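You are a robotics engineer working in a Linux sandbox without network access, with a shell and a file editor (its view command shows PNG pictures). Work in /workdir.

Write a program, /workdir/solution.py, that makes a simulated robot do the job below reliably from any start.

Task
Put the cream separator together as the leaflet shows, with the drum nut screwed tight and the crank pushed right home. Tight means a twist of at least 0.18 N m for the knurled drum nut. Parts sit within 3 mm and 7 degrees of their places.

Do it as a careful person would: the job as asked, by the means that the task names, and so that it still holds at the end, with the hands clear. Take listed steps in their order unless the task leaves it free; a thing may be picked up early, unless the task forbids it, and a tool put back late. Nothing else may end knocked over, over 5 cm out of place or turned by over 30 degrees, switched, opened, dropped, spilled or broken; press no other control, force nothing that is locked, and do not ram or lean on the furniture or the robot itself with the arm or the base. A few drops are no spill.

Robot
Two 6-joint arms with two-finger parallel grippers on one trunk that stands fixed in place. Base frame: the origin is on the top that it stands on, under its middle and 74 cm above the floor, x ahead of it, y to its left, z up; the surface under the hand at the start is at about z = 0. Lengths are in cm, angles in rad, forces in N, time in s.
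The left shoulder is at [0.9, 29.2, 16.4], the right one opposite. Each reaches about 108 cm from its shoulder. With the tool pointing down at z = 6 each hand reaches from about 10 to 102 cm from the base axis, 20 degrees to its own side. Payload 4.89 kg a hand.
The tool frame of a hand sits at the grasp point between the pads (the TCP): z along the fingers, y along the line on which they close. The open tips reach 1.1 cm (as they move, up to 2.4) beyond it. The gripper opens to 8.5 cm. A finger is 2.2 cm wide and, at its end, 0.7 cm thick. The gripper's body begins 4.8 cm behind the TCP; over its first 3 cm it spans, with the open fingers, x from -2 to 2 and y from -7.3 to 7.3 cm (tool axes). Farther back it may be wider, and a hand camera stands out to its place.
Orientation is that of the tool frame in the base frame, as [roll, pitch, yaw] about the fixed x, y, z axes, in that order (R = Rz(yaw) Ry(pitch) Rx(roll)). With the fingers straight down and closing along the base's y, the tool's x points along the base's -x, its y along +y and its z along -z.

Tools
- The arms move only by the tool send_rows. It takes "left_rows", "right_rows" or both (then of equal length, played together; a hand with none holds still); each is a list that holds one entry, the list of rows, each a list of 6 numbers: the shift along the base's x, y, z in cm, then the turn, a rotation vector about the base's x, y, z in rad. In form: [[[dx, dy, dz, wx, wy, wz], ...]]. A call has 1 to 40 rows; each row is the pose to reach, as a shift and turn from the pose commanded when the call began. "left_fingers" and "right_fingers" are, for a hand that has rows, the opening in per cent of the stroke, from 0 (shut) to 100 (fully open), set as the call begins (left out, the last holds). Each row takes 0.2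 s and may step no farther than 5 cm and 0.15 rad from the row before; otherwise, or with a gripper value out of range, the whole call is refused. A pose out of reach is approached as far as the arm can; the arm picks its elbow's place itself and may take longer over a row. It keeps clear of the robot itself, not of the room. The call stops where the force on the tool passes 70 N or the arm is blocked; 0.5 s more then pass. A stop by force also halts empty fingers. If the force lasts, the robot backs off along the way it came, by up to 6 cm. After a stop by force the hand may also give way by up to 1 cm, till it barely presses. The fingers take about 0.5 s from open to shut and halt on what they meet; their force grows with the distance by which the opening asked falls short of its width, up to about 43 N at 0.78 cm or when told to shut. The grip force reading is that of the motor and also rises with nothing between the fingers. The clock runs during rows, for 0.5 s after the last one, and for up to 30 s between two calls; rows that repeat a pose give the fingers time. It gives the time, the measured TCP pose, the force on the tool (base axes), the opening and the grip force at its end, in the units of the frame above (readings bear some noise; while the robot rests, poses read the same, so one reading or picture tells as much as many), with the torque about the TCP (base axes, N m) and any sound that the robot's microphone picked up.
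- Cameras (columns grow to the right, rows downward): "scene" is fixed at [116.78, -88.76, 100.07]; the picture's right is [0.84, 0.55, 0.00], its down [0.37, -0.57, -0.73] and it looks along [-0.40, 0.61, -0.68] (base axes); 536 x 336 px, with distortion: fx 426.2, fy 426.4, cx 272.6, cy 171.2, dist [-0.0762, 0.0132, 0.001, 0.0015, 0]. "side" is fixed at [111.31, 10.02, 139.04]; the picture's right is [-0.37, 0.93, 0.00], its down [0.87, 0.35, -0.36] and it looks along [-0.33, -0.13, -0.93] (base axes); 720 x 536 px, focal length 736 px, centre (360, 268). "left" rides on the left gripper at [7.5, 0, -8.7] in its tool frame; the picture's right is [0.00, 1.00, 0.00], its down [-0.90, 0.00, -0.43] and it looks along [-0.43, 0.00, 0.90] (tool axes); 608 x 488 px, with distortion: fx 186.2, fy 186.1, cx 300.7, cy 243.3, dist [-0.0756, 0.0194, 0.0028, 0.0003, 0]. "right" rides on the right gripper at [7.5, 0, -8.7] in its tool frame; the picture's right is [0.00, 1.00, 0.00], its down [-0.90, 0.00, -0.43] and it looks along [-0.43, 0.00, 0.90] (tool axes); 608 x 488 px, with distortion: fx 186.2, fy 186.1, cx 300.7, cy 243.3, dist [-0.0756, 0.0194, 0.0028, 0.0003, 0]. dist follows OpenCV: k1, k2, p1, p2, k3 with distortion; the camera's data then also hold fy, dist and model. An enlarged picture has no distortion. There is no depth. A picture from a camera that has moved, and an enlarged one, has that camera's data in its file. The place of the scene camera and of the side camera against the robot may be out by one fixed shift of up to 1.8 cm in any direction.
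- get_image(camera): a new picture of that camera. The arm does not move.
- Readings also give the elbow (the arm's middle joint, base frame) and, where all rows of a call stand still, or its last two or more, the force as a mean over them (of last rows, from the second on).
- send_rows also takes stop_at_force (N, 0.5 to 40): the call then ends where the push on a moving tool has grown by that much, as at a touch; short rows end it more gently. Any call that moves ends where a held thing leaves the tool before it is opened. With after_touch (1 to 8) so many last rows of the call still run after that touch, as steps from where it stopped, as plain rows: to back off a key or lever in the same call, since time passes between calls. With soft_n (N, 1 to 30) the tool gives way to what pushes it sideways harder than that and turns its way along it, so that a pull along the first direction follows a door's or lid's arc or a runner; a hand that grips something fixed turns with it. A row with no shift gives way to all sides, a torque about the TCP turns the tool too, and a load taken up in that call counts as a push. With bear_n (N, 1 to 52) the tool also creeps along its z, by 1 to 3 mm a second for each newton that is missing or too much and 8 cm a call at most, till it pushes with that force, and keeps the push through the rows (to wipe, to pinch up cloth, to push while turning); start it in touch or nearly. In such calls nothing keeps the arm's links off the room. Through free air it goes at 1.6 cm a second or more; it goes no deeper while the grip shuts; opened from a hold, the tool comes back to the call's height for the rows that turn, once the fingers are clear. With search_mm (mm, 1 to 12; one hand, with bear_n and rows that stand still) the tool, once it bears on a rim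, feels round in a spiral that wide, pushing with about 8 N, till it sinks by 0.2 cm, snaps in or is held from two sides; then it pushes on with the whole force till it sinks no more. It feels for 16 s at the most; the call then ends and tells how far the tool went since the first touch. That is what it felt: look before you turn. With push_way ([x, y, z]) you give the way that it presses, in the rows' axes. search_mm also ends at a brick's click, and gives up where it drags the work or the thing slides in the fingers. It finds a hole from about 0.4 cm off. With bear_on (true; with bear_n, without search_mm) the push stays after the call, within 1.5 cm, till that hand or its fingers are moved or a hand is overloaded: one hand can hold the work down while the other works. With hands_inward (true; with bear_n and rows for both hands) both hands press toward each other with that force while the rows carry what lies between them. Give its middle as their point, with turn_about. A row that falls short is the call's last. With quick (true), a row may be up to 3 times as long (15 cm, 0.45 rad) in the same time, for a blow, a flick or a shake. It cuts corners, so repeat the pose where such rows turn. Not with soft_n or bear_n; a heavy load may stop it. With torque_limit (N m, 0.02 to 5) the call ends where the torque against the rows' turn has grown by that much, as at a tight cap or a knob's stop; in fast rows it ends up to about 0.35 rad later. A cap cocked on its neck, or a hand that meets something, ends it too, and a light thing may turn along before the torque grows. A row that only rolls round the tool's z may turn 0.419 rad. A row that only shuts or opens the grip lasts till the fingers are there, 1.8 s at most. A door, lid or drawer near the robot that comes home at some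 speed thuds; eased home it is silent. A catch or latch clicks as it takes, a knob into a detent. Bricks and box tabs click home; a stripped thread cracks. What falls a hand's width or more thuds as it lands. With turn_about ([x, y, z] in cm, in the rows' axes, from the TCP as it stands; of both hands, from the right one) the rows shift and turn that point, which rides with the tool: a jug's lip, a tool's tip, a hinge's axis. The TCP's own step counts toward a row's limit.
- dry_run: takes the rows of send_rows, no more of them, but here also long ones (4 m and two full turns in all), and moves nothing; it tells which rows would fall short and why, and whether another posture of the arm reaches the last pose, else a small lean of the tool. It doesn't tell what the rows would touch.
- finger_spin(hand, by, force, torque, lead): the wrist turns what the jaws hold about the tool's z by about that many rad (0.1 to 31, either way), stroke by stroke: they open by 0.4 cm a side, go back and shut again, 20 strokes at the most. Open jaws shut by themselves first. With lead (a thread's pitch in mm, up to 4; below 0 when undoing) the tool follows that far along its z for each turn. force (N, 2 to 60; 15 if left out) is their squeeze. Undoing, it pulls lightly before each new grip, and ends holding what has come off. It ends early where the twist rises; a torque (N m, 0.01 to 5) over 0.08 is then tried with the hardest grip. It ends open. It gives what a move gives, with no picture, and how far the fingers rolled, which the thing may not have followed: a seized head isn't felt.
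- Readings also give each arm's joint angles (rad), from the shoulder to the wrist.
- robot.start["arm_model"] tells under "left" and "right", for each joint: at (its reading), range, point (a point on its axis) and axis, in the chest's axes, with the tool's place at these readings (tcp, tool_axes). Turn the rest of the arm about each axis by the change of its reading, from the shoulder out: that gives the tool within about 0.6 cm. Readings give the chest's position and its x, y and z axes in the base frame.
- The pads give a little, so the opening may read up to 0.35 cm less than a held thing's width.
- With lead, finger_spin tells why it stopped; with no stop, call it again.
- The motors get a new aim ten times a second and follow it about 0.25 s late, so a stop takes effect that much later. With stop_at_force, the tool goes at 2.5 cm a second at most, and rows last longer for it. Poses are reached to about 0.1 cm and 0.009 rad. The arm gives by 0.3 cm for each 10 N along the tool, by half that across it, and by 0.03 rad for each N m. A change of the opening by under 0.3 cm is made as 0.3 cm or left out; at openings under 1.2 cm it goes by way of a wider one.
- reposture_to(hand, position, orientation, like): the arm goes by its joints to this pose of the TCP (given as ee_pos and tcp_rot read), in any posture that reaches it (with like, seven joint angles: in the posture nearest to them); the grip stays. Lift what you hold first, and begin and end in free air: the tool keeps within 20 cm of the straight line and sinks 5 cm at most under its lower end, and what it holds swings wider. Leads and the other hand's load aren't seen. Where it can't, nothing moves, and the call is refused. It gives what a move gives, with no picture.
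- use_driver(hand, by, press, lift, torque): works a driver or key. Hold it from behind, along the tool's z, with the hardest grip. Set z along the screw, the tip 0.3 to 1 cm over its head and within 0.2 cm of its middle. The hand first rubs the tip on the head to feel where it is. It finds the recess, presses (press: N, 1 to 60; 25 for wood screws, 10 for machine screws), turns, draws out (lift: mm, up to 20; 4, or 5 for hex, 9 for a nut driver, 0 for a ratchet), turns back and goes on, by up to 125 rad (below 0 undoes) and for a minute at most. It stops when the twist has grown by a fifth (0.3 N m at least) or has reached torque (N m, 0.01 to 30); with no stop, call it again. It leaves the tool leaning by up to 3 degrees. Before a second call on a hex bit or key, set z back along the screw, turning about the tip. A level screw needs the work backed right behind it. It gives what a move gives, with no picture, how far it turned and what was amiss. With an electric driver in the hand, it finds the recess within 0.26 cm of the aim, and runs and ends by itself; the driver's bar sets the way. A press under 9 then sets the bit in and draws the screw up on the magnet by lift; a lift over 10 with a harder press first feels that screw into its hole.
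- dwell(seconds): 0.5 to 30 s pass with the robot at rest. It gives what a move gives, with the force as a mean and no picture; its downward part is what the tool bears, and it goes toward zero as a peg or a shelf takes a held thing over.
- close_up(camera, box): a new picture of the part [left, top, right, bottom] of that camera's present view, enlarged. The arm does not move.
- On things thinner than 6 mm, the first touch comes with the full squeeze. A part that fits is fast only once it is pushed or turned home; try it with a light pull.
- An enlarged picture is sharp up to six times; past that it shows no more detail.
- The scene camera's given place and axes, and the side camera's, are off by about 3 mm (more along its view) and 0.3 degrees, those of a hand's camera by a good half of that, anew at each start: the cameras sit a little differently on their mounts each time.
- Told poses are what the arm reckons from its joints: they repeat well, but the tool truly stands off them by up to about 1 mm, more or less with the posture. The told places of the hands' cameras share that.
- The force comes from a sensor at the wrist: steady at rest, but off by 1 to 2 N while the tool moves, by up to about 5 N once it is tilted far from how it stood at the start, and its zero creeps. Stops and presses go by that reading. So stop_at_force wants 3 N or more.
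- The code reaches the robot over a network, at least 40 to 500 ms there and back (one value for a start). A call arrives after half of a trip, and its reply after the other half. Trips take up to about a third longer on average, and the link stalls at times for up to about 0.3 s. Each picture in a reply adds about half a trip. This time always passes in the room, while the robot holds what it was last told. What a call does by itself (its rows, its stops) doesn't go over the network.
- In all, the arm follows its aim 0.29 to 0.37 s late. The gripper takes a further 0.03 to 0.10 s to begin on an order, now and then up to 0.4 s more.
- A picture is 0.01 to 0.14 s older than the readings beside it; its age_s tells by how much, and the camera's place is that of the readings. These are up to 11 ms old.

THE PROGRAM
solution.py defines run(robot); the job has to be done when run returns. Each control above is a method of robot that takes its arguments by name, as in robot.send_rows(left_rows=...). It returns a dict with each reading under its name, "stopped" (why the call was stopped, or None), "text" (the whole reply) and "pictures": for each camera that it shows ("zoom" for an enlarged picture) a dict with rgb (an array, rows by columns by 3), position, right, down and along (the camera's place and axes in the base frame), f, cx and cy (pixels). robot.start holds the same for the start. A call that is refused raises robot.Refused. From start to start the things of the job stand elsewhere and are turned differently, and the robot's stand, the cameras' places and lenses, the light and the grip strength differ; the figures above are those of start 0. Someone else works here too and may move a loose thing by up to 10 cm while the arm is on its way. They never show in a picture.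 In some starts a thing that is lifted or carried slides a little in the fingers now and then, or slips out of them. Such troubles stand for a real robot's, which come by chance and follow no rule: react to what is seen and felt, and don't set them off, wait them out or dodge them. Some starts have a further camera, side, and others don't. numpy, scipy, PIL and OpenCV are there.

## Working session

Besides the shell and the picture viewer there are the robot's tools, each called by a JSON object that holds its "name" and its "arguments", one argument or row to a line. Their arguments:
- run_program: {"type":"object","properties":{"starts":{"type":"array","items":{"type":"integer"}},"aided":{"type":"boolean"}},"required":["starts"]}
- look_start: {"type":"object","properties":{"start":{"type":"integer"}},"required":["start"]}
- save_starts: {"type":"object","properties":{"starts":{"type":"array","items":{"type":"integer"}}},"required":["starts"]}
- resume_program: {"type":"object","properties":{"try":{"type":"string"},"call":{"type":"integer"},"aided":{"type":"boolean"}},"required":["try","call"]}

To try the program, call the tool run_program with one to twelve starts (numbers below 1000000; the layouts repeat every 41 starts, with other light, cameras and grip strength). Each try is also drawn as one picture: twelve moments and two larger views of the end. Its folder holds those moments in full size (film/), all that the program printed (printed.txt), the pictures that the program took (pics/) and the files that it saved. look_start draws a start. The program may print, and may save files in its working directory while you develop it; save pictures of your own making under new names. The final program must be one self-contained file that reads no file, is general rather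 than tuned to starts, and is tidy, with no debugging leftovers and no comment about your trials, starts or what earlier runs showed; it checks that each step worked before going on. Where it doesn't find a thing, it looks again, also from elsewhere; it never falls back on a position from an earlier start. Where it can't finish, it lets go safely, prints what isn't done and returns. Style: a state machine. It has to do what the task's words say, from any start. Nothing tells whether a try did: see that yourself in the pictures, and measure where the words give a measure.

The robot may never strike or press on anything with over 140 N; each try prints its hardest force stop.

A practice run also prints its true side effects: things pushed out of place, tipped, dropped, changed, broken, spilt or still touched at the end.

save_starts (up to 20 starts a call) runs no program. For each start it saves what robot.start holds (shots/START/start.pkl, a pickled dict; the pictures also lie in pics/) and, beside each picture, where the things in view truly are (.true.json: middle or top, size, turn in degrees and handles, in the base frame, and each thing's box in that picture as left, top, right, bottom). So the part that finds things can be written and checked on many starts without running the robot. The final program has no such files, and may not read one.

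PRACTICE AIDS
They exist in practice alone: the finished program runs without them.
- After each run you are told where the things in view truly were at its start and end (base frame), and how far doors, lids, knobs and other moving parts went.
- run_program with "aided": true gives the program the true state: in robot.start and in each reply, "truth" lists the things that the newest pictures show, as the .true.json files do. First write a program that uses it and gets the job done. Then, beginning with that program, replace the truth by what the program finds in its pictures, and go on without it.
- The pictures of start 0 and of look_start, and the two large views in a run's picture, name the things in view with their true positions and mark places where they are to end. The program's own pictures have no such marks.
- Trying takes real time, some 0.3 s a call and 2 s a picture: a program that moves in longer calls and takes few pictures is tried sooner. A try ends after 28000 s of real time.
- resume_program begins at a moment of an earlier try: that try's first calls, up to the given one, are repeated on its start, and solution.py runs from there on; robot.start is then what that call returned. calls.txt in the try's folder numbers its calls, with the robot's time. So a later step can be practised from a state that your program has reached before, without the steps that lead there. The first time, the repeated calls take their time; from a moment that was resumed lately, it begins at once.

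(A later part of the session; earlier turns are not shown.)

{"name": "run_program", "arguments": {
  "starts": [54,56,43,45,47,49,52,55,60,63],
  "aided": true
}}

```text
start 54: the program ran to its end; ended at 1735 s after 589 calls; force stops 0; side effects: none; picture: runs/044_start54/film.png
truly, at the start (base frame, cm): separator stand middle [44.0, 12.1, 5.2], turned 90.0 degrees; drum bottom middle [22.6, -22.3, 4.9], turned 135.0 degrees; drum seal middle [34.4, -25.2, 1.9], turned 90.0 degrees; milk distributor middle [34.4, -16.8, 3.1], turned 90.0 degrees; cone disc middle [63.9, -33.6, 1.6], turned -144.0 degrees; cone disc middle [59.6, -25.2, 2.5], turned 90.0 degrees; cone disc middle [59.6, -16.8, 2.5], turned 90.0 degrees; cone disc middle [61.6, -2.5, 1.3], turned -173.0 degrees; cone disc middle [51.2, -33.6, 2.5], turned 90.0 degrees; cone disc middle [51.2, -25.2, 2.5], turned 90.0 degrees; cone disc middle [51.2, -16.8, 2.5], turned 90.0 degrees; brass cone middle [55.9, 7.1, 1.1], turned 17.0 degrees; drum hood middle [34.4, -8.4, 4.0], turned 90.0 degrees; milk float middle [42.8, -25.2, 1.8], turned 90.0 degrees; milk stopper middle [42.8, -16.8, 4.6], turned 90.0 degrees; separator crank middle [42.9, -8.5, 1.8], turned 90.0 degrees
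truly, at the end (base frame, cm): separator stand middle [43.9, 12.1, 5.2], turned 90.0 degrees; drum bottom middle [43.9, 9.8, 10.7], turned 85.0 degrees; drum seal middle [44.0, 9.7, 7.8], turned 122.0 degrees; milk distributor middle [43.9, 9.7, 10.3], turned 109.0 degrees; cone disc middle [44.0, 9.7, 11.8], turned -105.0 degrees; cone disc middle [43.9, 9.7, 10.4], turned 128.0 degrees; cone disc middle [44.0, 9.7, 9.4], turned 107.0 degrees; cone disc middle [44.0, 9.7, 10.9], turned -157.0 degrees; cone disc middle [44.0, 9.7, 11.3], turned 129.0 degrees; cone disc middle [44.0, 9.7, 9.9], turned 128.0 degrees; cone disc middle [43.9, 9.7, 8.9], turned 107.0 degrees; brass cone middle [43.9, 9.8, 12.6], turned 11.0 degrees; drum hood middle [43.9, 9.7, 11.1], turned 87.0 degrees; milk float middle [43.9, 9.7, 18.1], turned 112.0 degrees; milk stopper middle [44.0, 9.8, 23.5], turned 90.0 degrees; separator crank middle [43.9, 21.8, 4.9], turned 90.0 degrees
crank: put down to be taken anew
crank: put down to be taken anew
crank: it isn't in its place
crank: it isn't in its place
crank: it doesn't sit in its place
crank: it doesn't sit in its place
crank: it doesn't sit in its place
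crank: it doesn't sit in its place
crank: it doesn't sit in its place
The separator is put together.

start 56: the program ran to its end; ended at 1409 s after 477 calls; force stops 0; side effects: none; picture: runs/044_start56/film.png
truly, at the start (base frame, cm): separator stand middle [53.5, 4.0, 5.2], turned -53.0 degrees; drum bottom middle [31.8, -45.7, 4.9], turned 47.0 degrees; drum seal middle [44.4, -35.2, 1.9], turned 90.0 degrees; milk distributor middle [44.4, -26.8, 3.1], turned 90.0 degrees; cone disc middle [73.9, -46.8, 1.3], turned 68.0 degrees; cone disc middle [71.6, -38.4, 1.6], turned 165.0 degrees; cone disc middle [69.6, -26.8, 2.5], turned 90.0 degrees; cone disc middle [69.4, -12.9, 1.4], turned -137.0 degrees; cone disc middle [65.5, -46.2, 1.6], turned 169.0 degrees; cone disc middle [61.2, -35.2, 2.5], turned 90.0 degrees; cone disc middle [61.2, -26.8, 2.5], turned 90.0 degrees; brass cone middle [70.7, 11.7, 1.1], turned 35.0 degrees; drum hood middle [44.4, -16.9, 4.0], turned -98.0 degrees; milk float middle [54.3, -34.0, 1.8], turned 54.0 degrees; milk stopper middle [50.8, -25.6, 1.4], turned -25.0 degrees; separator crank middle [52.9, -18.5, 1.8], turned 90.0 degrees
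truly, at the end (base frame, cm): separator stand middle [53.5, 4.0, 5.2], turned -53.0 degrees; drum bottom middle [52.1, 5.8, 10.7], turned 125.0 degrees; drum seal middle [52.1, 5.8, 7.8], turned 103.0 degrees; milk distributor middle [52.1, 5.8, 10.3], turned 124.0 degrees; cone disc middle [52.1, 5.8, 11.8], turned 124.0 degrees; cone disc middle [52.1, 5.8, 10.4], turned -160.0 degrees; cone disc middle [52.1, 5.8, 9.4], turned 124.0 degrees; cone disc middle [52.0, 5.8, 10.9], turned -125.0 degrees; cone disc middle [52.1, 5.9, 11.3], turned -135.0 degrees; cone disc middle [52.1, 5.8, 9.9], turned 125.0 degrees; cone disc middle [52.1, 5.8, 8.9], turned 126.0 degrees; brass cone middle [52.0, 5.8, 12.6], turned 23.0 degrees; drum hood middle [52.1, 5.8, 11.1], turned -82.0 degrees; milk float middle [52.2, 5.8, 18.1], turned 90.0 degrees; milk stopper middle [52.2, 5.8, 23.5], turned 127.0 degrees; separator crank middle [59.3, -3.8, 4.9], turned -53.0 degrees
crank: put down to be taken anew
crank: put down to be taken anew
crank: it doesn't sit in its place
The separator is put together.

start 43: the program ran to its end; ended at 1452 s after 498 calls; force stops 0; side effects: none; picture: runs/044_start43/film.png
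truly, at the start (base frame, cm): separator stand middle [59.7, 10.9, 5.2], turned 10.0 degrees; drum bottom middle [44.4, -28.6, 5.7], turned 90.0 degrees; drum seal middle [44.4, -20.2, 1.9], turned 90.0 degrees; milk distributor middle [44.4, -11.8, 3.1], turned 90.0 degrees; cone disc middle [69.6, -28.6, 2.5], turned 90.0 degrees; cone disc middle [69.6, -20.2, 2.5], turned 90.0 degrees; cone disc middle [69.6, -11.8, 2.5], turned 90.0 degrees; cone disc middle [61.2, -3.5, 2.5], turned 105.0 degrees; cone disc middle [61.2, -28.6, 2.5], turned 90.0 degrees; cone disc middle [61.2, -20.2, 2.5], turned 90.0 degrees; cone disc middle [61.2, -11.8, 2.5], turned 90.0 degrees; brass cone middle [69.1, 23.5, 1.1], turned 30.0 degrees; drum hood middle [44.4, -3.4, 4.0], turned 90.0 degrees; milk float middle [53.7, -19.7, 1.8], turned 147.0 degrees; milk stopper middle [54.6, -13.2, 1.4], turned -53.0 degrees; separator crank middle [52.9, -3.5, 1.8], turned 90.0 degrees
truly, at the end (base frame, cm): separator stand middle [59.7, 10.9, 5.2], turned 10.0 degrees; drum bottom middle [57.4, 10.5, 10.7], turned 95.0 degrees; drum seal middle [57.4, 10.4, 7.8], turned 65.0 degrees; milk distributor middle [57.4, 10.5, 10.3], turned 96.0 degrees; cone disc middle [57.3, 10.5, 11.8], turned 118.0 degrees; cone disc middle [57.4, 10.5, 10.9], turned 118.0 degrees; cone disc middle [57.3, 10.5, 9.9], turned 95.0 degrees; cone disc middle [57.4, 10.5, 9.4], turned 111.0 degrees; cone disc middle [57.3, 10.4, 11.3], turned 113.0 degrees; cone disc middle [57.3, 10.5, 10.4], turned 119.0 degrees; cone disc middle [57.4, 10.5, 8.9], turned 96.0 degrees; brass cone middle [57.4, 10.5, 12.6], turned 12.0 degrees; drum hood middle [57.4, 10.4, 11.1], turned 98.0 degrees; milk float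 middle [57.4, 10.7, 18.1], turned 179.0 degrees; milk stopper middle [57.4, 10.7, 23.5], turned -170.0 degrees; separator crank middle [69.3, 12.5, 4.9], turned 10.0 degrees
stopper: it has left the fingers
stopper: put down to be taken anew
crank: put down to be taken anew
The separator is put together.

start 45: the program ran to its end; ended at 2307 s after 715 calls; force stops 0; side effects: none; picture: runs/044_start45/film.png
truly, at the start (base frame, cm): separator stand middle [53.6, 3.1, 5.2], turned 27.0 degrees; drum bottom middle [34.3, -40.8, 4.9], turned 111.0 degrees; drum seal middle [44.4, -35.2, 1.9], turned 90.0 degrees; milk distributor middle [37.0, -32.3, 2.3], turned 161.0 degrees; cone disc middle [73.9, -45.1, 1.6], turned 94.0 degrees; cone disc middle [69.6, -35.2, 2.5], turned 90.0 degrees; cone disc middle [69.6, -26.8, 2.5], turned 90.0 degrees; cone disc middle [71.8, 2.9, 0.8], turned -32.0 degrees; cone disc middle [62.7, -48.7, 1.4], turned -100.0 degrees; cone disc middle [61.2, -35.2, 2.5], turned 90.0 degrees; cone disc middle [61.2, -26.8, 2.5], turned 90.0 degrees; brass cone middle [63.0, -14.7, 1.9], turned -154.0 degrees; drum hood middle [44.4, -18.4, 4.0], turned 90.0 degrees; milk float middle [51.7, -34.2, 1.8], turned 172.0 degrees; milk stopper middle [72.8, -17.0, 1.4], turned 179.0 degrees; separator crank middle [52.9, -18.5, 1.8], turned 90.0 degrees
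truly, at the end (base frame, cm): separator stand middle [53.6, 3.1, 5.2], turned 27.0 degrees; drum bottom middle [51.6, 2.0, 10.7], turned 115.0 degrees; drum seal middle [51.6, 2.0, 7.8], turned -1.0 degrees; milk distributor middle [51.6, 2.0, 10.3], turned -174.0 degrees; cone disc middle [51.6, 2.0, 11.8], turned 141.0 degrees; cone disc middle [51.6, 2.0, 10.9], turned 136.0 degrees; cone disc middle [51.6, 2.0, 9.9], turned 118.0 degrees; cone disc middle [51.6, 2.0, 8.9], turned -30.0 degrees; cone disc middle [51.6, 2.0, 11.3], turned -133.0 degrees; cone disc middle [51.6, 2.0, 10.4], turned 139.0 degrees; cone disc middle [51.6, 2.0, 9.4], turned 116.0 degrees; brass cone middle [51.6, 2.0, 12.6], turned -130.0 degrees; drum hood middle [51.6, 2.0, 11.1], turned 116.0 degrees; milk float middle [51.9, 2.0, 18.1], turned -150.0 degrees; milk stopper middle [51.9, 2.0, 23.5], turned 27.0 degrees; separator crank middle [62.3, 7.5, 4.9], turned 27.0 degrees
cone disc: it has left the fingers
cone disc: it isn't in its place
cone disc: it has left the fingers
cone disc: put down to be taken anew
drum nut: it has left the fingers
tank: the fingers missed it
tank: it isn't where it was
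stopper: no way to take it
crank: put down to be taken anew
crank: it has left the fingers
crank: put down to be taken anew
crank: it doesn't sit in its place
crank: it doesn't sit in its place
The separator is put together.

start 47: the program ran to its end; ended at 1344 s after 464 calls; force stops 0; side effects: none; picture: runs/044_start47/film.png
truly, at the start (base frame, cm): separator stand middle [60.5, 2.7, 5.2], turned 96.0 degrees; drum bottom middle [44.4, -43.6, 5.7], turned 90.0 degrees; drum seal middle [44.4, -35.2, 1.9], turned 90.0 degrees; milk distributor middle [37.1, -29.7, 2.3], turned -17.0 degrees; cone disc middle [69.6, -43.6, 2.5], turned 90.0 degrees; cone disc middle [69.6, -35.2, 2.5], turned 90.0 degrees; cone disc middle [69.6, -26.8, 2.5], turned 90.0 degrees; cone disc middle [69.2, -12.9, 1.4], turned 89.0 degrees; cone disc middle [61.3, -47.5, 1.6], turned -40.0 degrees; cone disc middle [61.2, -35.2, 2.5], turned 90.0 degrees; cone disc middle [61.2, -26.8, 2.5], turned 90.0 degrees; brass cone middle [61.2, -18.4, 2.8], turned 90.0 degrees; drum hood middle [44.1, -2.5, 3.2], turned -70.0 degrees; milk float middle [53.2, -39.0, 1.8], turned 143.0 degrees; milk stopper middle [55.2, -29.3, 1.4], turned -27.0 degrees; separator crank middle [52.9, -18.5, 1.8], turned 90.0 degrees
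truly, at the end (base frame, cm): separator stand middle [60.5, 2.7, 5.2], turned 96.0 degrees; drum bottom middle [60.8, 0.4, 10.7], turned 93.0 degrees; drum seal middle [60.7, 0.5, 7.8], turned 106.0 degrees; milk distributor middle [60.7, 0.4, 10.3], turned 9.0 degrees; cone disc middle [60.8, 0.4, 11.8], turned 139.0 degrees; cone disc middle [60.7, 0.4, 11.3], turned 116.0 degrees; cone disc middle [60.8, 0.4, 10.4], turned 115.0 degrees; cone disc middle [60.7, 0.4, 8.9], turned 92.0 degrees; cone disc middle [60.8, 0.4, 9.4], turned 8.0 degrees; cone disc middle [60.8, 0.4, 10.9], turned 116.0 degrees; cone disc middle [60.8, 0.4, 9.9], turned 115.0 degrees; brass cone middle [60.8, 0.4, 12.6], turned 94.0 degrees; drum hood middle [60.7, 0.4, 11.1], turned -71.0 degrees; milk float middle [60.7, 0.4, 18.1], turned 172.0 degrees; milk stopper middle [60.7, 0.4, 23.5], turned 93.0 degrees; separator crank middle [59.6, 12.4, 4.9], turned 96.0 degrees
crank: put down to be taken anew
crank: put down to be taken anew
The separator is put together.

start 49: the program ran to its end; ended at 1263 s after 455 calls; force stops 0; side effects: sep float on the floor; sep tap on the floor; sep tank on the floor; picture: runs/044_start49/film.png
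truly, at the start (base frame, cm): separator stand middle [57.3, 11.4, 5.2], turned -93.0 degrees; drum bottom middle [27.6, -29.9, 4.9], turned 74.0 degrees; drum seal middle [40.6, -29.8, 1.9], turned 93.0 degrees; milk distributor middle [40.2, -21.4, 3.1], turned 93.0 degrees; cone disc middle [66.2, -36.8, 2.5], turned 93.0 degrees; cone disc middle [65.8, -28.5, 2.5], turned 93.0 degrees; cone disc middle [65.3, -20.1, 2.5], turned 93.0 degrees; cone disc middle [64.9, -11.7, 2.5], turned 93.0 degrees; cone disc middle [54.0, -36.2, 1.6], turned 4.0 degrees; cone disc middle [57.4, -28.9, 2.5], turned 93.0 degrees; cone disc middle [57.0, -20.5, 2.5], turned 93.0 degrees; brass cone middle [56.3, -8.2, 1.9], turned -164.0 degrees; drum hood middle [41.3, 6.9, 3.2], turned 52.0 degrees; milk float middle [50.1, -27.5, 1.8], turned 66.0 degrees; milk stopper middle [48.6, -20.9, 4.6], turned 93.0 degrees; separator crank middle [48.2, -12.7, 1.8], turned 93.0 degrees
truly, at the end (base frame, cm): separator stand middle [57.3, 11.5, 5.2], turned -93.0 degrees; drum bottom middle [57.4, 13.7, 10.7], turned 87.0 degrees; drum seal middle [57.3, 13.8, 7.8], turned -29.0 degrees; milk distributor middle [57.4, 13.7, 10.3], turned 112.0 degrees; cone disc middle [57.4, 13.7, 11.8], turned 135.0 degrees; cone disc middle [57.5, 13.7, 10.9], turned 134.0 degrees; cone disc middle [57.5, 13.7, 9.9], turned 113.0 degrees; cone disc middle [57.5, 13.7, 8.9], turned 113.0 degrees; cone disc middle [57.5, 13.7, 11.3], turned 45.0 degrees; cone disc middle [57.5, 13.8, 10.4], turned 135.0 degrees; cone disc middle [57.5, 13.7, 9.4], turned 113.0 degrees; brass cone middle [57.4, 13.7, 12.6], turned -146.0 degrees; drum hood middle [57.4, 13.7, 11.1], turned 50.0 degrees;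 milk float middle [199.8, 72.2, -72.9], turned 62.0 degrees; milk stopper middle [76.4, -51.2, -73.4], turned 166.0 degrees; separator crank middle [56.8, 1.7, 4.9], turned -93.0 degrees
crank: put down to be taken anew
crank: it doesn't sit in its place
Not in place: tank, stopper

start 52: the program ran to its end; ended at 1679 s after 562 calls; force stops 0; side effects: none; picture: runs/044_start52/film.png
truly, at the start (base frame, cm): separator stand middle [49.0, 17.6, 5.2], turned -64.0 degrees; drum bottom middle [28.1, -24.6, 4.9], turned 22.0 degrees; drum seal middle [39.4, -20.2, 1.9], turned 90.0 degrees; milk distributor middle [39.4, -11.8, 3.1], turned 90.0 degrees; cone disc middle [66.4, -33.4, 1.5], turned -20.0 degrees; cone disc middle [69.6, -19.3, 1.5], turned 31.0 degrees; cone disc middle [64.6, -11.8, 2.5], turned 90.0 degrees; cone disc middle [64.6, -3.4, 2.5], turned 90.0 degrees; cone disc middle [56.4, -32.6, 1.6], turned -28.0 degrees; cone disc middle [56.2, -20.2, 2.5], turned 90.0 degrees; cone disc middle [56.2, -11.8, 2.5], turned 90.0 degrees; brass cone middle [66.5, 19.2, 1.1], turned -147.0 degrees; drum hood middle [38.5, 0.0, 4.0], turned 47.0 degrees; milk float middle [46.8, -31.9, 1.8], turned 180.0 degrees; milk stopper middle [47.8, -11.8, 4.6], turned 90.0 degrees; separator crank middle [47.9, -3.5, 1.8], turned 90.0 degrees
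truly, at the end (base frame, cm): separator stand middle [49.0, 17.6, 5.2], turned -64.0 degrees; drum bottom middle [48.0, 19.6, 10.7], turned 24.0 degrees; drum seal middle [48.0, 19.7, 7.8], turned 117.0 degrees; milk distributor middle [48.0, 19.6, 10.3], turned 115.0 degrees; cone disc middle [48.0, 19.6, 11.8], turned 27.0 degrees; cone disc middle [48.0, 19.6, 11.3], turned 77.0 degrees; cone disc middle [47.9, 19.6, 9.9], turned 115.0 degrees; cone disc middle [47.9, 19.6, 8.9], turned 115.0 degrees; cone disc middle [48.0, 19.6, 10.9], turned 19.0 degrees; cone disc middle [47.9, 19.7, 10.4], turned 114.0 degrees; cone disc middle [47.9, 19.6, 9.4], turned 115.0 degrees; brass cone middle [48.0, 19.6, 12.6], turned -145.0 degrees; drum hood middle [47.9, 19.7, 11.1], turned 45.0 degrees; milk float middle [47.9, 19.6, 18.1], turned -131.0 degrees; milk stopper middle [48.0, 19.4, 23.5], turned 115.0 degrees; separator crank middle [53.2, 8.8, 4.9], turned -64.0 degrees
crank: put down to be taken anew
crank: put down to be taken anew
crank: it isn't in its place
crank: put down to be taken anew
crank: it doesn't sit in its place
crank: it doesn't sit in its place
crank: it doesn't sit in its place
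The separator is put together.

start 55: the program ran to its end; ended at 1452 s after 471 calls; force stops 0; side effects: none; picture: runs/044_start55/film.png
truly, at the start (base frame, cm): separator stand middle [55.2, 14.1, 5.2], turned 94.0 degrees; drum bottom middle [42.5, -28.4, 5.7], turned -99.0 degrees; drum seal middle [44.4, -20.2, 1.9], turned 90.0 degrees; milk distributor middle [46.9, -11.4, 3.1], turned 150.0 degrees; cone disc middle [69.6, -28.6, 2.5], turned 90.0 degrees; cone disc middle [69.6, -20.2, 2.5], turned 90.0 degrees; cone disc middle [69.6, -11.8, 2.5], turned 90.0 degrees; cone disc middle [67.2, 7.3, 0.8], turned 115.0 degrees; cone disc middle [58.3, -31.5, 1.6], turned 42.0 degrees; cone disc middle [61.2, -20.2, 2.5], turned 90.0 degrees; cone disc middle [61.2, -11.8, 2.5], turned 90.0 degrees; brass cone middle [69.0, 15.6, 1.1], turned -32.0 degrees; drum hood middle [44.4, -3.4, 4.0], turned 90.0 degrees; milk float middle [51.8, -19.3, 1.8], turned 53.0 degrees; milk stopper middle [52.8, -11.8, 4.6], turned 90.0 degrees; separator crank middle [52.9, -3.5, 1.8], turned 90.0 degrees
truly, at the end (base frame, cm): separator stand middle [55.2, 14.1, 5.2], turned 94.0 degrees; drum bottom middle [55.4, 11.8, 10.7], turned -90.0 degrees; drum seal middle [55.4, 11.8, 7.8], turned 0.0 degrees; milk distributor middle [55.4, 11.8, 10.3], turned 151.0 degrees; cone disc middle [55.4, 11.8, 11.3], turned 112.0 degrees; cone disc middle [55.4, 11.8, 10.9], turned 113.0 degrees; cone disc middle [55.4, 11.8, 9.9], turned 115.0 degrees; cone disc middle [55.4, 11.8, 8.9], turned 117.0 degrees; cone disc middle [55.4, 11.8, 11.8], turned 87.0 degrees; cone disc middle [55.4, 11.8, 10.4], turned 113.0 degrees; cone disc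 middle [55.4, 11.8, 9.4], turned 117.0 degrees; brass cone middle [55.3, 11.8, 12.6], turned -33.0 degrees; drum hood middle [55.4, 11.8, 11.1], turned 87.0 degrees; milk float middle [55.3, 11.9, 18.1], turned 79.0 degrees; milk stopper middle [55.5, 12.0, 23.5], turned 97.0 degrees; separator crank middle [54.5, 23.8, 4.9], turned 94.0 degrees
crank: put down to be taken anew
crank: put down to be taken anew
crank: it doesn't sit in its place
The separator is put together.

start 60: the program ran to its end; ended at 1780 s after 540 calls; force stops 0; side effects: none; picture: runs/044_start60/film.png
truly, at the start (base frame, cm): separator stand middle [50.6, 7.1, 5.2], turned 86.0 degrees; drum bottom middle [27.5, -36.0, 4.9], turned -47.0 degrees; drum seal middle [39.4, -30.2, 1.9], turned 90.0 degrees; milk distributor middle [39.4, -21.8, 3.1], turned 90.0 degrees; cone disc middle [64.6, -38.6, 2.5], turned 90.0 degrees; cone disc middle [64.6, -30.2, 2.5], turned 90.0 degrees; cone disc middle [64.6, -21.8, 2.5], turned 90.0 degrees; cone disc middle [60.2, -12.3, 1.6], turned 22.0 degrees; cone disc middle [56.2, -38.6, 2.5], turned 90.0 degrees; cone disc middle [56.2, -30.2, 2.5], turned 90.0 degrees; cone disc middle [56.2, -21.8, 2.5], turned 90.0 degrees; brass cone middle [64.6, 11.8, 1.1], turned 179.0 degrees; drum hood middle [39.4, -13.4, 4.0], turned 90.0 degrees; milk float middle [47.8, -30.2, 1.8], turned 90.0 degrees; milk stopper middle [46.5, -24.5, 1.4], turned 63.0 degrees; separator crank middle [47.9, -13.5, 1.8], turned 90.0 degrees
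truly, at the end (base frame, cm): separator stand middle [50.0, 7.2, 5.2], turned 90.0 degrees; drum bottom middle [50.0, 4.9, 10.7], turned -91.0 degrees; drum seal middle [50.0, 4.9, 7.8], turned 138.0 degrees; milk distributor middle [50.0, 4.9, 10.3], turned 113.0 degrees; cone disc middle [50.1, 4.9, 11.3], turned 138.0 degrees; cone disc middle [50.0, 4.9, 10.4], turned 136.0 degrees; cone disc middle [50.0, 4.9, 9.4], turned 113.0 degrees; cone disc middle [50.1, 4.9, 11.8], turned 58.0 degrees; cone disc middle [50.0, 4.9, 10.9], turned 136.0 degrees; cone disc middle [50.0, 4.9, 9.9], turned 136.0 degrees; cone disc middle [50.0, 4.9, 8.9], turned 114.0 degrees; brass cone middle [50.0, 4.9, 12.6], turned 180.0 degrees; drum hood middle [50.0, 4.9, 11.1], turned 114.0 degrees; milk float middle [49.9, 4.9, 18.1], turned 112.0 degrees; milk stopper middle [50.0, 5.0, 23.5], turned 89.0 degrees; separator crank middle [50.1, 16.9, 4.9], turned 90.0 degrees
cone disc: it has left the fingers
cone disc: put down to be taken anew
crank: it isn't where it was
crank: put down to be taken anew
crank: put down to be taken anew
crank: it doesn't sit in its place
The separator is put together.

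start 63: the program ran to its end; ended at 1740 s after 575 calls; force stops 1, the hardest at 70 N; side effects: none; picture: runs/044_start63/film.png
truly, at the start (base frame, cm): separator stand middle [48.6, 6.1, 5.2], turned 174.0 degrees; drum bottom middle [38.3, -41.1, 5.7], turned 135.0 degrees; drum seal middle [39.4, -30.2, 1.9], turned 90.0 degrees; milk distributor middle [39.4, -21.8, 3.1], turned 90.0 degrees; cone disc middle [64.7, -42.3, 1.6], turned -4.0 degrees; cone disc middle [68.2, -30.0, 1.6], turned 138.0 degrees; cone disc middle [64.6, -21.8, 2.5], turned 90.0 degrees; cone disc middle [63.2, -7.5, 1.3], turned 92.0 degrees; cone disc middle [51.4, -42.3, 1.6], turned -55.0 degrees; cone disc middle [56.2, -30.2, 2.5], turned 90.0 degrees; cone disc middle [56.2, -21.8, 2.5], turned 90.0 degrees; brass cone middle [63.6, -0.1, 1.1], turned 54.0 degrees; drum hood middle [39.4, -13.4, 4.0], turned 90.0 degrees; milk float middle [47.4, -28.0, 1.8], turned 165.0 degrees; milk stopper middle [47.8, -21.8, 4.6], turned 90.0 degrees; separator crank middle [47.9, -13.5, 1.8], turned 90.0 degrees
truly, at the end (base frame, cm): separator stand middle [48.6, 6.1, 5.2], turned 174.0 degrees; drum bottom middle [50.9, 5.8, 10.7], turned 172.0 degrees; drum seal middle [50.9, 5.8, 7.8], turned 22.0 degrees; milk distributor middle [50.9, 5.8, 10.3], turned 105.0 degrees; cone disc middle [50.9, 5.8, 11.3], turned 30.0 degrees; cone disc middle [50.9, 5.8, 10.4], turned 175.0 degrees; cone disc middle [51.0, 5.8, 8.9], turned 128.0 degrees; cone disc middle [50.9, 5.8, 11.8], turned -32.0 degrees; cone disc middle [50.9, 5.8, 10.9], turned 4.0 degrees; cone disc middle [50.9, 5.8, 9.9], turned 127.0 degrees; cone disc middle [50.9,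 5.8, 9.4], turned 126.0 degrees; brass cone middle [50.8, 5.8, 12.6], turned 67.0 degrees; drum hood middle [50.8, 5.8, 11.1], turned 106.0 degrees; milk float middle [50.9, 5.8, 18.1], turned -179.0 degrees; milk stopper middle [50.9, 5.8, 23.5], turned 174.0 degrees; separator crank middle [38.9, 7.2, 4.9], turned 172.0 degrees
cone disc: put down to be taken anew
cone disc: it has left the fingers
cone disc: it isn't in its place
steel spout: it has left the fingers
tank: the fingers missed it
tank: it isn't where it was
The separator is put together.
```

```bash
cd /workdir/dev; cat lg.sh; cat z_dev.py; W=220 ./lg.sh 044_start49 "^CHOOSE crank" 70
```

```text
#!/bin/bash
# lg.sh RUN [from-regex] [n]: compact log
f=/workdir/runs/$1/log.txt
awk -v re="${2:-^SURVEY}" '$0~re{p=1} p' $f | grep -v -E "fingers: 100.0\} .*w8.[45].* T\[[^]]*\] *$|^RELEASE|^GRIP" | sed -E 's/ T\[[^]]*\]//; s/(left|right)_fingers/f/; s/stop_at_force/saf/; s/; the commanded pose is now.*//; s/, /,/g; s/^ +/ /' | cut -c1-${W:-190} | head -${3:-60}


# ---- development logging (not part of the final program)
import time, pickle
def r2(v,n=2): return np.round(np.asarray(v,float),n).tolist()
def ps(P): return '%s y%.0f t%.1f'%(r2(P.p),np.degrees(P.yaw),np.degrees(P.tilt))
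NAMES={'stand':'separator stand','seal':'drum seal','distributor':'milk distributor','hood':'drum hood','float':'milk float','stopper':'milk stopper','crank':'separator crank'}
PARTS=list(dict.fromkeys(s.part for s in STEPS))
SHAPES={id(p.shape):p.name for p in PARTS+FIXTURES+[stand]}
DEV={'job':None,'n':0,'state':'','truth':[]}
_fit=fit_shape
def fit_shape(shape,pose,views,free,others=(),*a,**k):
    f=_fit(shape,pose,views,free,others,*a,**k); show(f,shape,pose,views,others); return f
def show(f,shape,pose,views,others):
    if views and not isinstance(views[0],TopView) and not DEV.get('quiet'):
        name=SHAPES.get(id(shape),'machine'); m=f.pose(shape.middle)
        T=sorted([t for t in DEV['truth'] if t['name']==NAMES.get(name,name)],key=lambda t:np.linalg.norm(m-t['centre']))
        print('      fit %s s%.2f n%d d%s -> %s'%(name,f.support,f.count,r2(f.pose.p-pose.p),ps(f.pose)),('err %s t%s'%(r2(m-T[0]['centre']),T[0]['tilt']) if T else ''),'#%d'%DEV['n'])
        v=views[-1]; im=v.rgb[:,:,::-1].copy(); pts,_=seen_edges(shape,f.pose,v,others)
        for u,w in v.project(f.pose(pts)):
            if abs(u)<5000 and abs(w)<5000: cv2.circle(im,(int(u*16),int(w*16)),14,(0,255,0),-1,cv2.LINE_AA,4)
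        cv2.imwrite('o%03d_%s_%s.jpg'%(DEV['n'],DEV['state'],name.replace(' ','_')),im,[1,80]); DEV['n']+=1
_anew=fit_anew
def fit_anew(shape,pose,views,free,others=(),frame=np.eye(3)):
    q=DEV.get('quiet'); DEV['quiet']=True; f=_anew(shape,pose,views,free,others,frame); DEV['quiet']=q
    show(f,shape,pose,views,others); return f
_call=Link.call
def call(self,control,**a):
    r=_call(self,control,**a); DEV['calls']=DEV.get('calls',0)+1
    if r.get('truth'): DEV['truth']=r['truth']
    job=DEV['job']; h=job.hand
    opts={k:(r2(v) if not isinstance(v,str) else v) for k,v in a.items() if not k.endswith('_rows') and k not in('hand','push_way')}
    notes=[l[:230] for l in r['text'].split('\n') if not l.startswith(('clock','left_','right_','chest','stops so far','Nothing in')) and 'joints allow' not in l and 'changed by as much as was asked' not in l and l.strip()]
    if control!='close_up' and (notes or r['stopped'] or set(opts)-{'left_fingers','right_fingers'} or opts):
        print('    c%d %s %s -> %s w%.2f F%s T%s'%(DEV['calls'],control.replace('send_rows',''),str(opts).replace("'",''),r2(h.pose.p),h.opening,r2(h.force,1),r2(h.reading('torque'))),('load '+ps(h.load)) if h.held else '',' | '.join(notes))
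    return r
Link.call=call
def logged(name):
    f=getattr(Job,name)
    def g(self):
        DEV['job']=self; DEV['state']=name; t=time.process_time()
        print('%s %s %s t=%.0f c%d'%(name.upper(),STEPS[self.done].part.name if self.done<len(STEPS) else '',self.hand.side,self.link.last['clock'],DEV.get('calls',0)),flush=True)
        s=f(self)
        if name=='survey' and self.machine:
            for h in self.hands: print('   calib',h.side,r2(h.correction.p),r2(np.degrees(rotvec_of(h.correction.R))))
            print('   '+'; '.join('%s %s %.2f'%(t.part.name,ps(t.pose),t.support) for t in [self.machine]+self.fixtures+self.loose),'missing',[p.name for p in self.missing()])
            pickle.dump([(t.part.name,t.pose.p,t.pose.R,t.support) for t in [self.machine]+self.fixtures+self.loose],open('found.pkl','wb'))
        if name=='search': print('   '+'; '.join('%s %s %.2f'%(t.part.name,ps(t.pose),t.support) for t in self.loose if t.part is self.step.part),'missing',[p.name for p in self.missing()])
        if name in('choose','approach','carry') and self.plan: print('      plan',self.hand.side,'cost %.2f lean %.0f'%(self.plan.cost,np.degrees(lean_of(self.plan.tool))),r2(self.plan.tool.p),'j',r2(self.plan.joints,1),'cpu %.1f'%(time.process_time()-t))
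        return s
    setattr(Job,name,g)
for s_ in State:
    if s_ is not State.END: logged(s_.name.lower())

_onlook=Onlooker.look
def onlook(self,point,machine,blinds,others=()):
    DEV['quiet']=True; t=time.process_time()
    v=_onlook(self,point,machine,blinds,others); DEV['quiet']=False
    s=_fit(machine.shape,machine.pose,v,np.zeros(6),others,(0.04,)) if v else Fit(None)
    print('      onlook',len(v),None if self.error is None else r2(self.error),'s%.2f n%d cpu%.1f'%(s.support,s.count,time.process_time()-t))
    return v
Onlooker.look=onlook

import sys
_run=run
def run(robot):
    sys.stdout=open('log.txt','w',buffering=1)
    try: _run(robot)
    except Exception:
        import traceback; print('crash',traceback.format_exc()[-500:].replace('\n',' | '))
    finally: sys.stdout=sys.__stdout__; print(''.join(l for l in open('log.txt') if l[0].islower() or l.startswith(('Not in','The '))) [-700:])

def raw_view(v): return dict(jpg=cv2.imencode('.png',v.rgb)[1],p=v.camera.p,R=v.camera.R,f=v.f,centre=v.centre,blind=[(b.p,b.R) for _,b in v.blinds[:1]])
def raw_things(ts): return [(t.part.name,t.pose.p,t.pose.R,t.support) for t in ts]
def truth_of(part,m):
    T=sorted([t for t in DEV['truth'] if t['name']==NAMES.get(part.name,part.name)],key=lambda t:np.linalg.norm(m-t['centre']))
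    return ('err %s t%s'%(r2(m-T[0]['centre'],1),T[0]['tilt'])) if T else ''
_locate=locate
def locate(part,sights,area,known):
    DEV['quiet']=True; t=time.process_time(); n=DEV['loc']=DEV.get('loc',0)+1
    pickle.dump(dict(part=part.name,sights=[[raw_view(v) for v in s] for s in sights],area=area,known=raw_things(known),done=DEV['job'].done,truth=DEV['truth']),open('loc%02d.pkl'%n,'wb'))
    r=_locate(part,sights,area,known); DEV['quiet']=False
    print('      locate L%d %s cpu%.0f:'%(n,part.name,time.process_time()-t),'; '.join('%s %.2f %s'%(ps(x.pose),x.support,truth_of(part,x.middle)) for x in r[:3]))
    return r
_recheck=Job.recheck
def recheck(self,sights):
    DEV['quiet']=True; before={t:t.pose for t in self.loose}; _recheck(self,sights); DEV['quiet']=False
    ch=['%s %s'%(t.part.name,'gone %.2f'%t.support if t not in self.loose else 'moved %s %.2f'%(r2(t.pose.p-P.p),t.support)) for t,P in before.items() if t not in self.loose or t.pose is not P]
    if ch: print('      recheck','; '.join(ch))
Job.recheck=recheck
_retry=Job.retry
def retry(self,why,*a):
    if 'left the' in why: print('      LOST at',r2(self.spot,1),'stand',r2(self.machine.pose.p[:2],1))
    return _retry(self,why,*a)
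Job.retry=retry
CHOOSE crank left t=1083 c399
 plan left cost 10.27 lean 31 [45.61,-10.07,3.7] j [0.6,0.5,2.0,2.9,1.1,-0.9] cpu 7.7
APPROACH crank left t=1083 c399
 c400  {f: 35.29} -> [45.39,-7.46,8.18] w3.00 F[-0.4,1.4,-0.9]  
 fit crank s0.59 n231 d[-0.12,-0.21,-0.22] -> [50.8,-15.9,1.73] y93 t89.0 err [-0.05,-0.22,-0.07] t90 #220
 c402  {} -> [51.97,-7.97,8.17] w3.00 F[0.4,0.6,-1.7]  the left forearm leant on something,up to 8 N | heard: thud,thud,thud,thud
 fit crank s0.53 n504 d[-0.02,0.04,0.02] -> [50.78,-15.85,1.75] y93 t89.6 err [-0.06,-0.17,-0.04] t90 #221
 fit crank s0.53 n504 d[-0.02,0.04,0.02] -> [50.79,-15.85,1.75] y93 t89.6 err [-0.06,-0.17,-0.04] t90 #222
 plan left cost 10.33 lean 29 [45.52,-10.25,3.71] j [0.6,0.5,2.0,2.8,1.2,-0.9] cpu 13.7
 c404  {f: 35.29} -> [45.41,-8.9,6.14] w3.00 F[0.2,1.1,0.2]  
 c405  {saf: 4.0} -> [45.55,-10.28,3.71] w3.00 F[0.2,2.0,-0.8]  
 c406  {f: 0.0} -> [45.55,-10.28,3.72] w1.99 F[-0.2,2.0,-0.6]  
CARRY crank left t=1127 c407
 plan left cost 10.33 lean 29 [45.52,-10.25,3.71] j [0.6,0.5,2.0,2.8,1.2,-0.9] cpu 0.0
SET_DOWN crank left t=1127 c407
 fit crank s0.59 n160 d[-0.07,-0.11,0.14] -> [46.41,-3.09,2.63] y175 t72.5 err [-0.06,-0.11,-0.07] t72 #223
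 c410  {saf: 3.0} -> [39.99,-4.8,4.17] w1.99 F[-1.0,-0.7,1.8] load [46.4,-2.95,0.27] y-180 t72.8 
 c411  {f: 35.29} -> [39.99,-4.8,4.17] w3.00 F[-1.2,-0.7,1.6] load [46.4,-2.95,0.27] y-180 t72.8 
crank: put down to be taken anew
CHOOSE crank left t=1144 c412
 plan right cost 2.24 lean 43 [47.15,-2.96,2.89] j [0.4,0.7,1.4,1.4,1.3,0.3] cpu 1.7
APPROACH crank right t=1150 c413
 c414  {f: 35.29} -> [50.89,-2.98,6.93] w3.04 F[1.5,0.3,0.6]  
 fit crank s0.68 n226 d[0.01,0.31,-0.15] -> [46.41,-2.65,0.15] y179 t74.3 err [0.01,0.16,-0.05] t72 #224
 fit crank s0.54 n567 d[0.11,-0.0,0.14] -> [46.52,-2.65,0.28] y179 t72.2 err [0.03,0.16,-0.04] t72 #225
 fit crank s0.54 n567 d[0.11,-0.0,0.14] -> [46.52,-2.65,0.28] y179 t72.2 err [0.03,0.16,-0.04] t72 #226
 plan right cost 1.55 lean 32 [47.0,-2.63,3.14] j [0.4,0.6,1.6,1.7,1.4,0.4] cpu 9.8
 c418  {f: 35.29} -> [48.63,-2.63,5.81] w3.04 F[0.4,-0.9,0.0]  
 c419  {saf: 4.0} -> [47.05,-2.67,3.12] w3.04 F[1.0,0.4,0.9]  
 c420  {f: 0.0} -> [47.05,-2.66,3.12] w1.99 F[1.2,0.5,0.6]  
CARRY crank right t=1178 c421
 plan right cost 0.51 lean 40 [56.78,1.13,8.78] j [0.3,0.5,1.9,2.7,0.9,-1.1] cpu 0.2
AIM crank right t=1183 c422
 fit machine s0.41 n186 d[-0.05,0.33,0.03] -> [57.48,13.9,-0.03] y-93 t0.0  #227
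 onlook 1 [0.85,0.01,0.2] s0.33 n481 cpu0.3
 fit crank s0.50 n258 d[0.1,0.14,-0.03] -> [56.88,1.45,7.4] y-93 t0.7 err [0.07,0.18,-0.02] t0 #228
INSERT crank right t=1183 c425
 c426  {saf: 4.0} -> [56.7,1.44,8.88] w1.99 F[-0.7,1.8,0.0] load [56.95,4.03,7.48] y-93 t0.3 
 c427  {f: 35.29} -> [56.7,1.43,8.88] w3.04 F[-0.6,1.2,-0.2] load [56.95,4.02,7.48] y-93 t0.3 
PUSH_HOME crank right t=1192 c428
 c429  {f: 0.0} -> [56.61,-1.41,8.99] w0.00 F[0.5,0.7,1.3]  
 c430  {saf: 4.0} -> [56.74,0.05,8.95] w0.00 F[0.7,0.1,1.5]  
 c431  {bear_n: 10.0} -> [56.8,0.72,9.05] w0.00 F[0.1,-1.8,1.5]  
CHECK crank right t=1204 c432
 fit machine s0.62 n24 d[-0.02,0.28,-0.0] -> [57.46,14.17,-0.04] y-93 t0.0  #229
 onlook 1 [0.81,-0.1,-0.19] s0.28 n417 cpu0.4
 fit crank s0.37 n92 d[-0.09,-0.29,0.02] -> [56.85,5.1,7.48] y-92 t1.2 err [-0.01,0.45,0.03] t3 #230
 fit crank s0.44 n98 d[0.03,-0.12,-0.01] -> [56.95,4.77,7.45] y-92 t1.1 err [0.03,0.12,-0.01] t3 #231
 fit crank s0.44 n98 d[0.06,0.35,0.01] -> [56.95,4.74,7.48] y-92 t1.4 err [0.03,0.1,-0.0] t3 #232
 fit machine s0.33 n449 d[0.0,0.0,0.0] -> [57.46,14.17,-0.04] y-93 t0.0  #233
 fit machine s0.33 n443 d[0.0,0.0,0.0] -> [57.46,14.17,-0.04] y-93 t0.0  #234
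INSPECT crank right t=1204 c434
 fit machine s0.44 n710 d[-0.01,-0.29,-0.03] -> [57.45,13.88,-0.06] y-93 t0.0  #235
 onlook 1 [0.68,0.42,-0.35] s0.33 n472 cpu0.3
 fit crank s0.54 n654 d[-0.08,-0.41,-0.03] -> [56.91,4.68,7.41] y-92 t2.3 err [0.01,0.09,-0.13] t3 #236
 fit crank s0.54 n654 d[-0.05,0.09,-0.03] -> [56.91,4.68,7.41] y-92 t2.3 err [0.01,0.09,-0.12] t3 #237
 fit crank s0.54 n654 d[-0.03,0.58,-0.03] -> [56.91,4.68,7.41] y-92 t2.3 err [0.01,0.09,-0.12] t3 #238
 fit machine s0.42 n1486 d[0.0,0.0,0.0] -> [57.45,13.88,-0.06] y-93 t0.0  #239
 fit machine s0.49 n1242 d[0.0,0.0,0.0] -> [57.45,13.88,-0.06] y-93 t0.0  #240
 fit crank s0.54 n654 d[-0.06,-0.11,-0.04] -> [56.9,4.68,7.4] y-92 t2.3 err [0.01,0.09,-0.13] t3 #241
 fit crank s0.53 n660 d[0.0,0.0,0.0] -> [56.9,4.68,7.4] y-92 t2.3 err [0.01,0.09,-0.13] t3 #242
 fit crank s0.54 n654 d[-0.03,0.49,-0.04] -> [56.9,4.68,7.4] y-92 t2.3 err [0.01,0.09,-0.13] t3 #243
 fit crank s0.53 n660 d[0.0,0.0,0.0] -> [56.9,4.68,7.4] y-92 t2.3 err [0.01,0.09,-0.13] t3 #244
 fit crank s0.25 n617 d[-0.03,0.17,-0.09] -> [56.87,3.77,7.35] y-91 t2.6 err [-0.01,-0.82,-0.2] t3 #245
 fit crank s0.24 n621 d[0.0,0.0,0.0] -> [56.87,3.77,7.35] y-91 t2.6 err [-0.01,-0.82,-0.2] t3 #246
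 fit crank s0.16 n676 d[0.05,0.24,0.07] -> [56.93,3.23,7.51] y-90 t3.0 err [-0.01,-1.5,0.16] t3 #247
 fit crank s0.16 n678 d[0.0,0.0,0.0] -> [56.93,3.23,7.51] y-90 t3.0 err [-0.01,-1.5,0.16] t3 #248
 fit crank s0.14 n656 d[0.09,-0.26,0.07] -> [56.93,2.13,7.51] y-90 t6.9 err [-0.04,-2.8,0.46] t3 #249
 fit crank s0.14 n639 d[0.0,0.0,0.0] -> [56.93,2.13,7.51] y-90 t6.9 err [-0.04,-2.8,0.46] t3 #250
crank: it doesn't sit in its place
```

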